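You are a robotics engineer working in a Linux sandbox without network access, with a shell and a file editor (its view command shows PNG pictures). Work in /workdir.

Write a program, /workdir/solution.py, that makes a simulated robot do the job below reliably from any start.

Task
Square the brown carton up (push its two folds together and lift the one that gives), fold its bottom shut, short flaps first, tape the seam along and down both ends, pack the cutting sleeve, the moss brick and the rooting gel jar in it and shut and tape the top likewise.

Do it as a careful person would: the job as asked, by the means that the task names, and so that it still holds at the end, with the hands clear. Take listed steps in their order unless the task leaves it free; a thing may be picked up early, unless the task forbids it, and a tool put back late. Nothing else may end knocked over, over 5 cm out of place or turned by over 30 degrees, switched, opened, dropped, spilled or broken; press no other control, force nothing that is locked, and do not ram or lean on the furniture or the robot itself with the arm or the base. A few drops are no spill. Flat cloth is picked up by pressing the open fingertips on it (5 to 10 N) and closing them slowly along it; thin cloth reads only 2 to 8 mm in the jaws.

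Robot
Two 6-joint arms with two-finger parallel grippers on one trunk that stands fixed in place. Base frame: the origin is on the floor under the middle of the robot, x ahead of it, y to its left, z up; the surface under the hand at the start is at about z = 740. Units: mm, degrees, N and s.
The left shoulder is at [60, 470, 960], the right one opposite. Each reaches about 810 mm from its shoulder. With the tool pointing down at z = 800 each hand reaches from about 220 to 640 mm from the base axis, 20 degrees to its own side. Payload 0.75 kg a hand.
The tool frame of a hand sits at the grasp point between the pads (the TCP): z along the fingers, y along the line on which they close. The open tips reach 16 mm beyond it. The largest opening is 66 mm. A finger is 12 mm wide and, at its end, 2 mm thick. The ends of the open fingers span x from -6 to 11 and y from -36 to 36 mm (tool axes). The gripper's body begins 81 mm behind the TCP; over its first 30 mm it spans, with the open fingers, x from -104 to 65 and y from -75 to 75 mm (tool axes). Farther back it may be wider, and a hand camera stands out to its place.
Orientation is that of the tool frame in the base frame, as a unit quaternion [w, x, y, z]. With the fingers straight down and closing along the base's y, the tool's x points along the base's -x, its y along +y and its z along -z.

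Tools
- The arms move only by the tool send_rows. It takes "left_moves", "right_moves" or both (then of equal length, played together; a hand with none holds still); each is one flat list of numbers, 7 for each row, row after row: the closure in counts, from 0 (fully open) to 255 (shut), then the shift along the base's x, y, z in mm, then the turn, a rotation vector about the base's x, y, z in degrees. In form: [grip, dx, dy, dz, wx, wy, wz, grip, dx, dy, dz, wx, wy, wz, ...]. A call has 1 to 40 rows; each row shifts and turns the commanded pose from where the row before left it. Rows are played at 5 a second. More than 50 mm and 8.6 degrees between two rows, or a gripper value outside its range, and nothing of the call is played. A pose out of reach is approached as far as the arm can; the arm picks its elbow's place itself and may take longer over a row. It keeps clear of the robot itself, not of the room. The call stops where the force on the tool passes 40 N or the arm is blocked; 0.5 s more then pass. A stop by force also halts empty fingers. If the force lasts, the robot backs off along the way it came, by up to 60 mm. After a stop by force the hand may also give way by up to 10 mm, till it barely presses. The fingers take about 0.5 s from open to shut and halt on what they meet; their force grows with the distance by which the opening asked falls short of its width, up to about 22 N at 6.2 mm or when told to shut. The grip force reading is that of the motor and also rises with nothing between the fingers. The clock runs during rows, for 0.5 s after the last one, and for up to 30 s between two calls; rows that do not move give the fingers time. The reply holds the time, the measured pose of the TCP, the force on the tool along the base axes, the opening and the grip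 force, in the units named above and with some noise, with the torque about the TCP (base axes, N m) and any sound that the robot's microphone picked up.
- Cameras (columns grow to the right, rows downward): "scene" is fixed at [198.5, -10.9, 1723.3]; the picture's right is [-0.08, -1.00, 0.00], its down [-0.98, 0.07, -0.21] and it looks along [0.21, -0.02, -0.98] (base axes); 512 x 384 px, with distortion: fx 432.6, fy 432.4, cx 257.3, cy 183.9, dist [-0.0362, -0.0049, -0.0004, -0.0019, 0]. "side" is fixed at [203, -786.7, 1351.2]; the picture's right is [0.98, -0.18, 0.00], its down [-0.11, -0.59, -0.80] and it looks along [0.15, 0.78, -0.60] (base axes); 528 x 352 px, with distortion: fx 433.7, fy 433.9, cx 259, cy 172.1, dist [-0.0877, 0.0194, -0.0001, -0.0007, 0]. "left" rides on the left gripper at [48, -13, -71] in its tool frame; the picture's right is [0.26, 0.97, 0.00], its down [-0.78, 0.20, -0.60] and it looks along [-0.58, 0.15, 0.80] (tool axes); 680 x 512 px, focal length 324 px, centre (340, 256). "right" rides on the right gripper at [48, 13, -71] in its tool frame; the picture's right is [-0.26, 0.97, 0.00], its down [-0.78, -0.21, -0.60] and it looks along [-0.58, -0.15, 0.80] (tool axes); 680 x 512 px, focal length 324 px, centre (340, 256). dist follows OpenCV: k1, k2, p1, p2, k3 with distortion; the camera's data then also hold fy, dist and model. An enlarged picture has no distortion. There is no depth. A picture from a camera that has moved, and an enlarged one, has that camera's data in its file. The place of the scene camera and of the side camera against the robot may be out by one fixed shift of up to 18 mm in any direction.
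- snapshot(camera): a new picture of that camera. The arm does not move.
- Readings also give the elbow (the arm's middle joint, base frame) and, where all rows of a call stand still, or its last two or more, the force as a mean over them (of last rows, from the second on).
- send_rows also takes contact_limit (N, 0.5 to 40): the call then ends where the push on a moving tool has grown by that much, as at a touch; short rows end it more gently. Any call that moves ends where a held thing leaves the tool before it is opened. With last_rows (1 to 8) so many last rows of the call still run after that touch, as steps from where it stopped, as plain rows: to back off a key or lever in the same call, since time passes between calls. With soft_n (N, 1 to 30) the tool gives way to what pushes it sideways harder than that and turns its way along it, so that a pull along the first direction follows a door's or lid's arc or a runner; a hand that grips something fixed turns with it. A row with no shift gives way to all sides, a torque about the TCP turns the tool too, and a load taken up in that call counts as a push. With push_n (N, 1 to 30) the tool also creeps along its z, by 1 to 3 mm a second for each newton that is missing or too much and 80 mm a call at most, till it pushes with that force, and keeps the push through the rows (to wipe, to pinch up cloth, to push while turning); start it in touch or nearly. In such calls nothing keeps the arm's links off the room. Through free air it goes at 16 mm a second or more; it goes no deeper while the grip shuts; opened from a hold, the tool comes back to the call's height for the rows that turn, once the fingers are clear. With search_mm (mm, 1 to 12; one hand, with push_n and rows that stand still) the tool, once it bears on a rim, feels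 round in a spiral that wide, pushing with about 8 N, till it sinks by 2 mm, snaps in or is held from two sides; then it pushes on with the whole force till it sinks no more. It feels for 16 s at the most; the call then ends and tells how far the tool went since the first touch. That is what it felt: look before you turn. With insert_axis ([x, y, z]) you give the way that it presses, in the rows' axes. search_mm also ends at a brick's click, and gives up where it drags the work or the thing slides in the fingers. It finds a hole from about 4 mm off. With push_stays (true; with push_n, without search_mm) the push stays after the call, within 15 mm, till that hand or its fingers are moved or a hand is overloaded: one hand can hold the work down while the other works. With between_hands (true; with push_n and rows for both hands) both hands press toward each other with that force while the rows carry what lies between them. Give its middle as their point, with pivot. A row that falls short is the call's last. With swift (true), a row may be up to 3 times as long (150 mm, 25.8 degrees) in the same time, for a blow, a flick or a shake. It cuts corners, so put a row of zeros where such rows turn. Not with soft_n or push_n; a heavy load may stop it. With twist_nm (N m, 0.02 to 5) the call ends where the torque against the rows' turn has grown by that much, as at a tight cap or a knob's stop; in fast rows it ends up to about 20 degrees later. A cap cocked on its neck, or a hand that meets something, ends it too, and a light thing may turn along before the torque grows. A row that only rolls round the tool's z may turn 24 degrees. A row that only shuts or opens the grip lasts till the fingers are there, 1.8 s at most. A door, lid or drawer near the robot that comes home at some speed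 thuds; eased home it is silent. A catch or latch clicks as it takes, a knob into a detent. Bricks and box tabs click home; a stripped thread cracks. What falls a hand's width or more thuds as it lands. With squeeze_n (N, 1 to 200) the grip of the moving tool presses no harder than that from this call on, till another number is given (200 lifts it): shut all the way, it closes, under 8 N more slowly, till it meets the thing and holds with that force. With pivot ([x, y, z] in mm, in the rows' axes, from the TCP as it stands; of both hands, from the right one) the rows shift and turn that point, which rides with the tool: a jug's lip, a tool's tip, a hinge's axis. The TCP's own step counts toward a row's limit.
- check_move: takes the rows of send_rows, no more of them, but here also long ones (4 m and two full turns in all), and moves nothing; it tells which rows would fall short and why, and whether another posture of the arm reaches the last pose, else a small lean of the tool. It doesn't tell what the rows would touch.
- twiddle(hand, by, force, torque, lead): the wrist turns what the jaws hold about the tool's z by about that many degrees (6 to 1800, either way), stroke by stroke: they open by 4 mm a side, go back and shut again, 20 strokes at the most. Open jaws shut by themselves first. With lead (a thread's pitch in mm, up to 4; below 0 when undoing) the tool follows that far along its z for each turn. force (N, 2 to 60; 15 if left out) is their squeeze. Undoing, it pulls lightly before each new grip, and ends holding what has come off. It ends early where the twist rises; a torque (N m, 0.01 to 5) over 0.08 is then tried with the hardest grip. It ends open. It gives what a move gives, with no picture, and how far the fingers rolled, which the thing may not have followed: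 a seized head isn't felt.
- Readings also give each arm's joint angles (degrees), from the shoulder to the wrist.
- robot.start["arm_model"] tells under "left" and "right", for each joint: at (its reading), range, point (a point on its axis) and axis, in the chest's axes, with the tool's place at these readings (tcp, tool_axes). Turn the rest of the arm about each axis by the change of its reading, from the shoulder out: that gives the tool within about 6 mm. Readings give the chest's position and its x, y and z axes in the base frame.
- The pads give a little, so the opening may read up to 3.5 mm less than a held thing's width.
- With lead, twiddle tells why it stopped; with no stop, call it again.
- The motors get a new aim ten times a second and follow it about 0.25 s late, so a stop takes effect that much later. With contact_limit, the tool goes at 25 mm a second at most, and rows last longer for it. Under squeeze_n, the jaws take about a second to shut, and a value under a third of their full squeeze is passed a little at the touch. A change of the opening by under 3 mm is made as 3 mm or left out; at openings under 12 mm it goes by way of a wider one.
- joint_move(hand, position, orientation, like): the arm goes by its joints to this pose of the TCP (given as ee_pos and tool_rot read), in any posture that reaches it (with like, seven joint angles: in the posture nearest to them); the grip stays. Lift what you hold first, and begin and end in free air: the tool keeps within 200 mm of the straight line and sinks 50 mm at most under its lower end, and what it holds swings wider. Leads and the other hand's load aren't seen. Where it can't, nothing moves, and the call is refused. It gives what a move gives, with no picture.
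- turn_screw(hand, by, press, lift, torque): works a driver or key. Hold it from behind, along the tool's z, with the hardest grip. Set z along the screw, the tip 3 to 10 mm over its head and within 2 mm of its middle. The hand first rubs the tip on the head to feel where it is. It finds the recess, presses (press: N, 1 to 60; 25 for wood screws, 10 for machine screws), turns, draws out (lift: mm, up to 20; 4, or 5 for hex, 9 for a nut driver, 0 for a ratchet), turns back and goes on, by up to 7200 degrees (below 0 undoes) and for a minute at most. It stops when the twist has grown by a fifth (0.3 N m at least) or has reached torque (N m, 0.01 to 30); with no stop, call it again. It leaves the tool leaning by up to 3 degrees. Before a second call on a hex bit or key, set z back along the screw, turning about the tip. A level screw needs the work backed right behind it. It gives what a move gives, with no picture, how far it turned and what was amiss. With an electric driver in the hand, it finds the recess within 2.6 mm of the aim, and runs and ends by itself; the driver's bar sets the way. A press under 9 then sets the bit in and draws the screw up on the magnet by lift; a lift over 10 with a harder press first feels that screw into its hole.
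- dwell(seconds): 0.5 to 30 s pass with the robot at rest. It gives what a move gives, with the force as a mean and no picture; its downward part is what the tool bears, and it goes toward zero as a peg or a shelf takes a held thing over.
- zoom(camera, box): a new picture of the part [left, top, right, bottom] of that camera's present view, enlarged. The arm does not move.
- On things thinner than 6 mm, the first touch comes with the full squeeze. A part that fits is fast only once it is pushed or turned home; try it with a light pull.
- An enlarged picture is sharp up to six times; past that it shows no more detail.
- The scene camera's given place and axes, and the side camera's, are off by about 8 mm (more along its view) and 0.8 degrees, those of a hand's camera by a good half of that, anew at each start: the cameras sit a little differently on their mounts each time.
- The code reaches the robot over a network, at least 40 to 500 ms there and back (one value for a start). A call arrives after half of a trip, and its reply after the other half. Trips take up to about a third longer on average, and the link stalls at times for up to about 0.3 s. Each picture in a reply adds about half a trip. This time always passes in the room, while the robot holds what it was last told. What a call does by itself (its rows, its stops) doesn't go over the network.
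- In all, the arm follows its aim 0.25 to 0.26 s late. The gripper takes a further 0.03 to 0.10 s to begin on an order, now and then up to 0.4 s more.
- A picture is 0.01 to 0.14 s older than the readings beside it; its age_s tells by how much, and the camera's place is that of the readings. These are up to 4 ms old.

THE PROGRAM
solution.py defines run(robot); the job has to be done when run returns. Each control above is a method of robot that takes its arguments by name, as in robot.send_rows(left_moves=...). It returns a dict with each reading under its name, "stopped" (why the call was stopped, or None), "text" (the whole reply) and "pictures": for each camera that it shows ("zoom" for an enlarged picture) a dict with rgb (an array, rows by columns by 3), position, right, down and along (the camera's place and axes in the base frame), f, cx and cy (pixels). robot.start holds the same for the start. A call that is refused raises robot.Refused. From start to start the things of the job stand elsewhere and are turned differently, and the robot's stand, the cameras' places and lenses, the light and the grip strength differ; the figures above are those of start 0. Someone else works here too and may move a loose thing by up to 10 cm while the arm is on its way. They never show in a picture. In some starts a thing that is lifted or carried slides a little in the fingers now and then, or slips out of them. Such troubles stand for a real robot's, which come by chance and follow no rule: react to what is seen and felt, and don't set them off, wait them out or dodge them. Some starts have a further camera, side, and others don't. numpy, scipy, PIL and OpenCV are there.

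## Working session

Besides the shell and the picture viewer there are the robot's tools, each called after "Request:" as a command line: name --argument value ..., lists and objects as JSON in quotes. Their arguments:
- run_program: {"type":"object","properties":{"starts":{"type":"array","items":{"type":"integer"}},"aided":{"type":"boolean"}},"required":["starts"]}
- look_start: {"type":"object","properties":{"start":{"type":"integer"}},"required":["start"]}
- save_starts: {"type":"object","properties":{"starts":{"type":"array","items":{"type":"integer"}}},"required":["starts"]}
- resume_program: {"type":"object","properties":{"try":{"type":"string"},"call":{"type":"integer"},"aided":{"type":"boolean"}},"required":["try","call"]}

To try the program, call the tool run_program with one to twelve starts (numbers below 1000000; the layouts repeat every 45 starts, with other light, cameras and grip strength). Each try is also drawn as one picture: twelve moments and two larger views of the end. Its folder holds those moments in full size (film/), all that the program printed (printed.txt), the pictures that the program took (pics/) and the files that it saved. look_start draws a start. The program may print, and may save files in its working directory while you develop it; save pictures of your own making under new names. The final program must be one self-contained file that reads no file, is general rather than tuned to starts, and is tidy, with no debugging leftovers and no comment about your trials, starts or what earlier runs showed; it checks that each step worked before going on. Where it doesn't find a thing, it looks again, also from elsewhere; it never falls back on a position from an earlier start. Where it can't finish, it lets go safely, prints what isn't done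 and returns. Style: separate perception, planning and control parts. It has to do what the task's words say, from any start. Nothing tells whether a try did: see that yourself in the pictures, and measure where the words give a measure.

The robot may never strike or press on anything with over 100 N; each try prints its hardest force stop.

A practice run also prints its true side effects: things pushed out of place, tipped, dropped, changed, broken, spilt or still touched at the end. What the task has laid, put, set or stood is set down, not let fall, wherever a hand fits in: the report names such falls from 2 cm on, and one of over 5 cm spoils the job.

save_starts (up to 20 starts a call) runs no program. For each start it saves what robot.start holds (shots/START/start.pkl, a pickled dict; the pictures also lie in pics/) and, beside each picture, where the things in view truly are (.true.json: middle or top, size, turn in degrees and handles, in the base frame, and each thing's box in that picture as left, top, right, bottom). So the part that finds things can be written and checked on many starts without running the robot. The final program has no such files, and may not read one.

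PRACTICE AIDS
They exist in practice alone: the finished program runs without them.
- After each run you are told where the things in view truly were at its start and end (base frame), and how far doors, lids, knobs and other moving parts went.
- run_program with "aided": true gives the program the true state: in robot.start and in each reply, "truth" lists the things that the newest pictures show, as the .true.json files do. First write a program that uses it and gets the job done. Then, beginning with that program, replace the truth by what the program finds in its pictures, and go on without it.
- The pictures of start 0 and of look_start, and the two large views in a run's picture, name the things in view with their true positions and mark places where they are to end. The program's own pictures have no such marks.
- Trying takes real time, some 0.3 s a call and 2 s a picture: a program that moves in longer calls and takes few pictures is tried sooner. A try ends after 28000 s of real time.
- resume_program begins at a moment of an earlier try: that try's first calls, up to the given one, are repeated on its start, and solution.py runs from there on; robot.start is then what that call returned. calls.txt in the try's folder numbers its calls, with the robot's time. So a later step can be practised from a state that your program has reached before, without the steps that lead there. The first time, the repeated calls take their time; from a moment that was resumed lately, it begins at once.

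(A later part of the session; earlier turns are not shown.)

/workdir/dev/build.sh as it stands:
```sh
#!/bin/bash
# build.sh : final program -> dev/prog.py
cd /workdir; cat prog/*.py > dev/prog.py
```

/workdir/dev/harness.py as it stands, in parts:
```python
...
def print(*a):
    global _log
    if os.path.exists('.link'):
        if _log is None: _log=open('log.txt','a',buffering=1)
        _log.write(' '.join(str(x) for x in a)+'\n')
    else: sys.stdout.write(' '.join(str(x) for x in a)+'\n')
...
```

View /workdir/view/verify0.png

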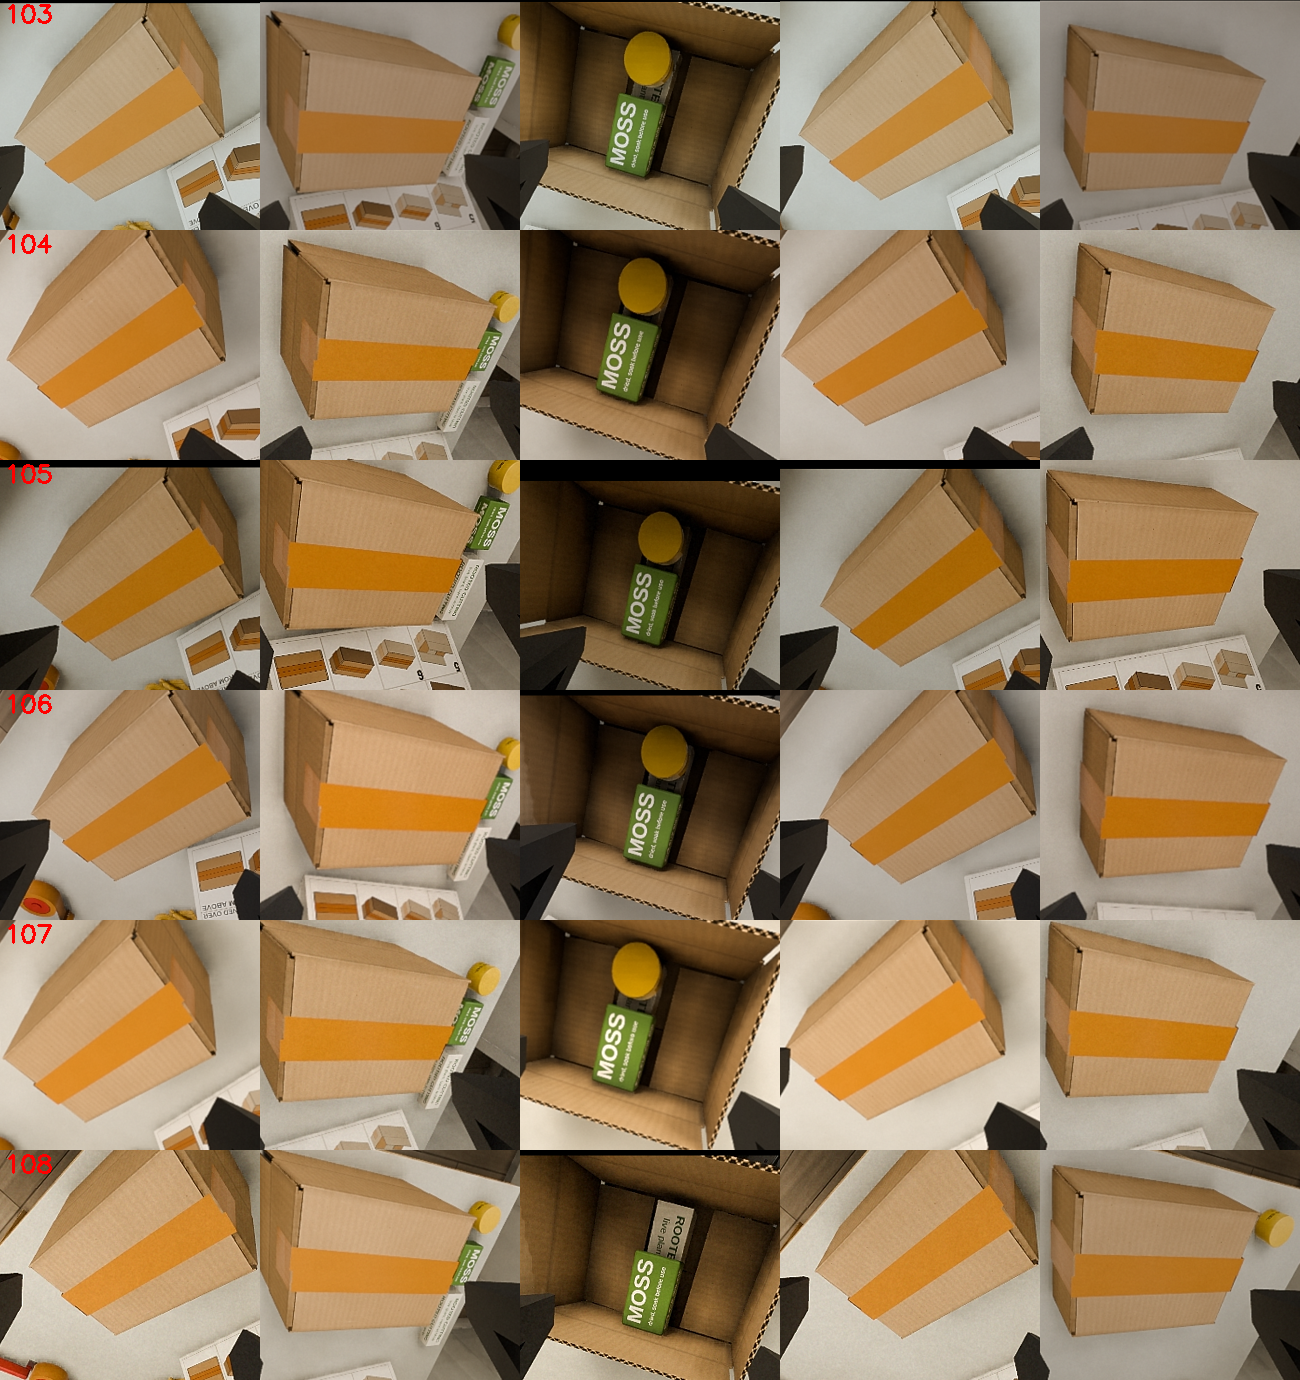

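```bash
cd /workdir && cat final.sh && ./final.sh && wc -l solution.py && grep -n "is_deep_yellow" -A8 solution.py | head -40 && python -c "import ast;ast.parse(open('solution.py').read());print('ok')"
```

```text
#!/bin/bash
cd /workdir; dev/build.sh; python - <<'P'
open('solution.py','w').write(open('dev/prog.py').read().rstrip()+'\n')
P
python -c "import ast;ast.parse(open('solution.py').read()); exec(open('solution.py').read()); print(run)"; md5sum solution.py; wc -l solution.py
<function run at 0x7f8b311a9b20>
589df7fef56634165543aecccf17176f  solution.py
2572 solution.py
2572 solution.py
522:def is_deep_yellow(tone):
523-    return is_warm(tone, 0.57, 0.95, 0.83)
524-
525-
526-def is_green(tone):
527-    u, v, _ = chroma(tone)
528-    return (u < -0.06) & (v > 0.2)
529-
530-
--
986:    colour = plan.share({"cutting sleeve": is_grey, "moss brick": is_green}.get(name, is_deep_yellow))
987-    return np.count_nonzero(inside & (colour > 0.4)) * Plan.CELL ** 2 > 0.3 * np.prod(Good.SIZES[name][:2])
988-
989-
990-def gun_score(views, shrink):
991-    """A function that tells how well a pose of the gun explains the views, or the most that it could."""
992-    maps = [(view, view.votes(is_red, shrink), view.votes(is_gun, shrink)) for view in views]
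993-
994-    def score(gun, most=False):
ok
```

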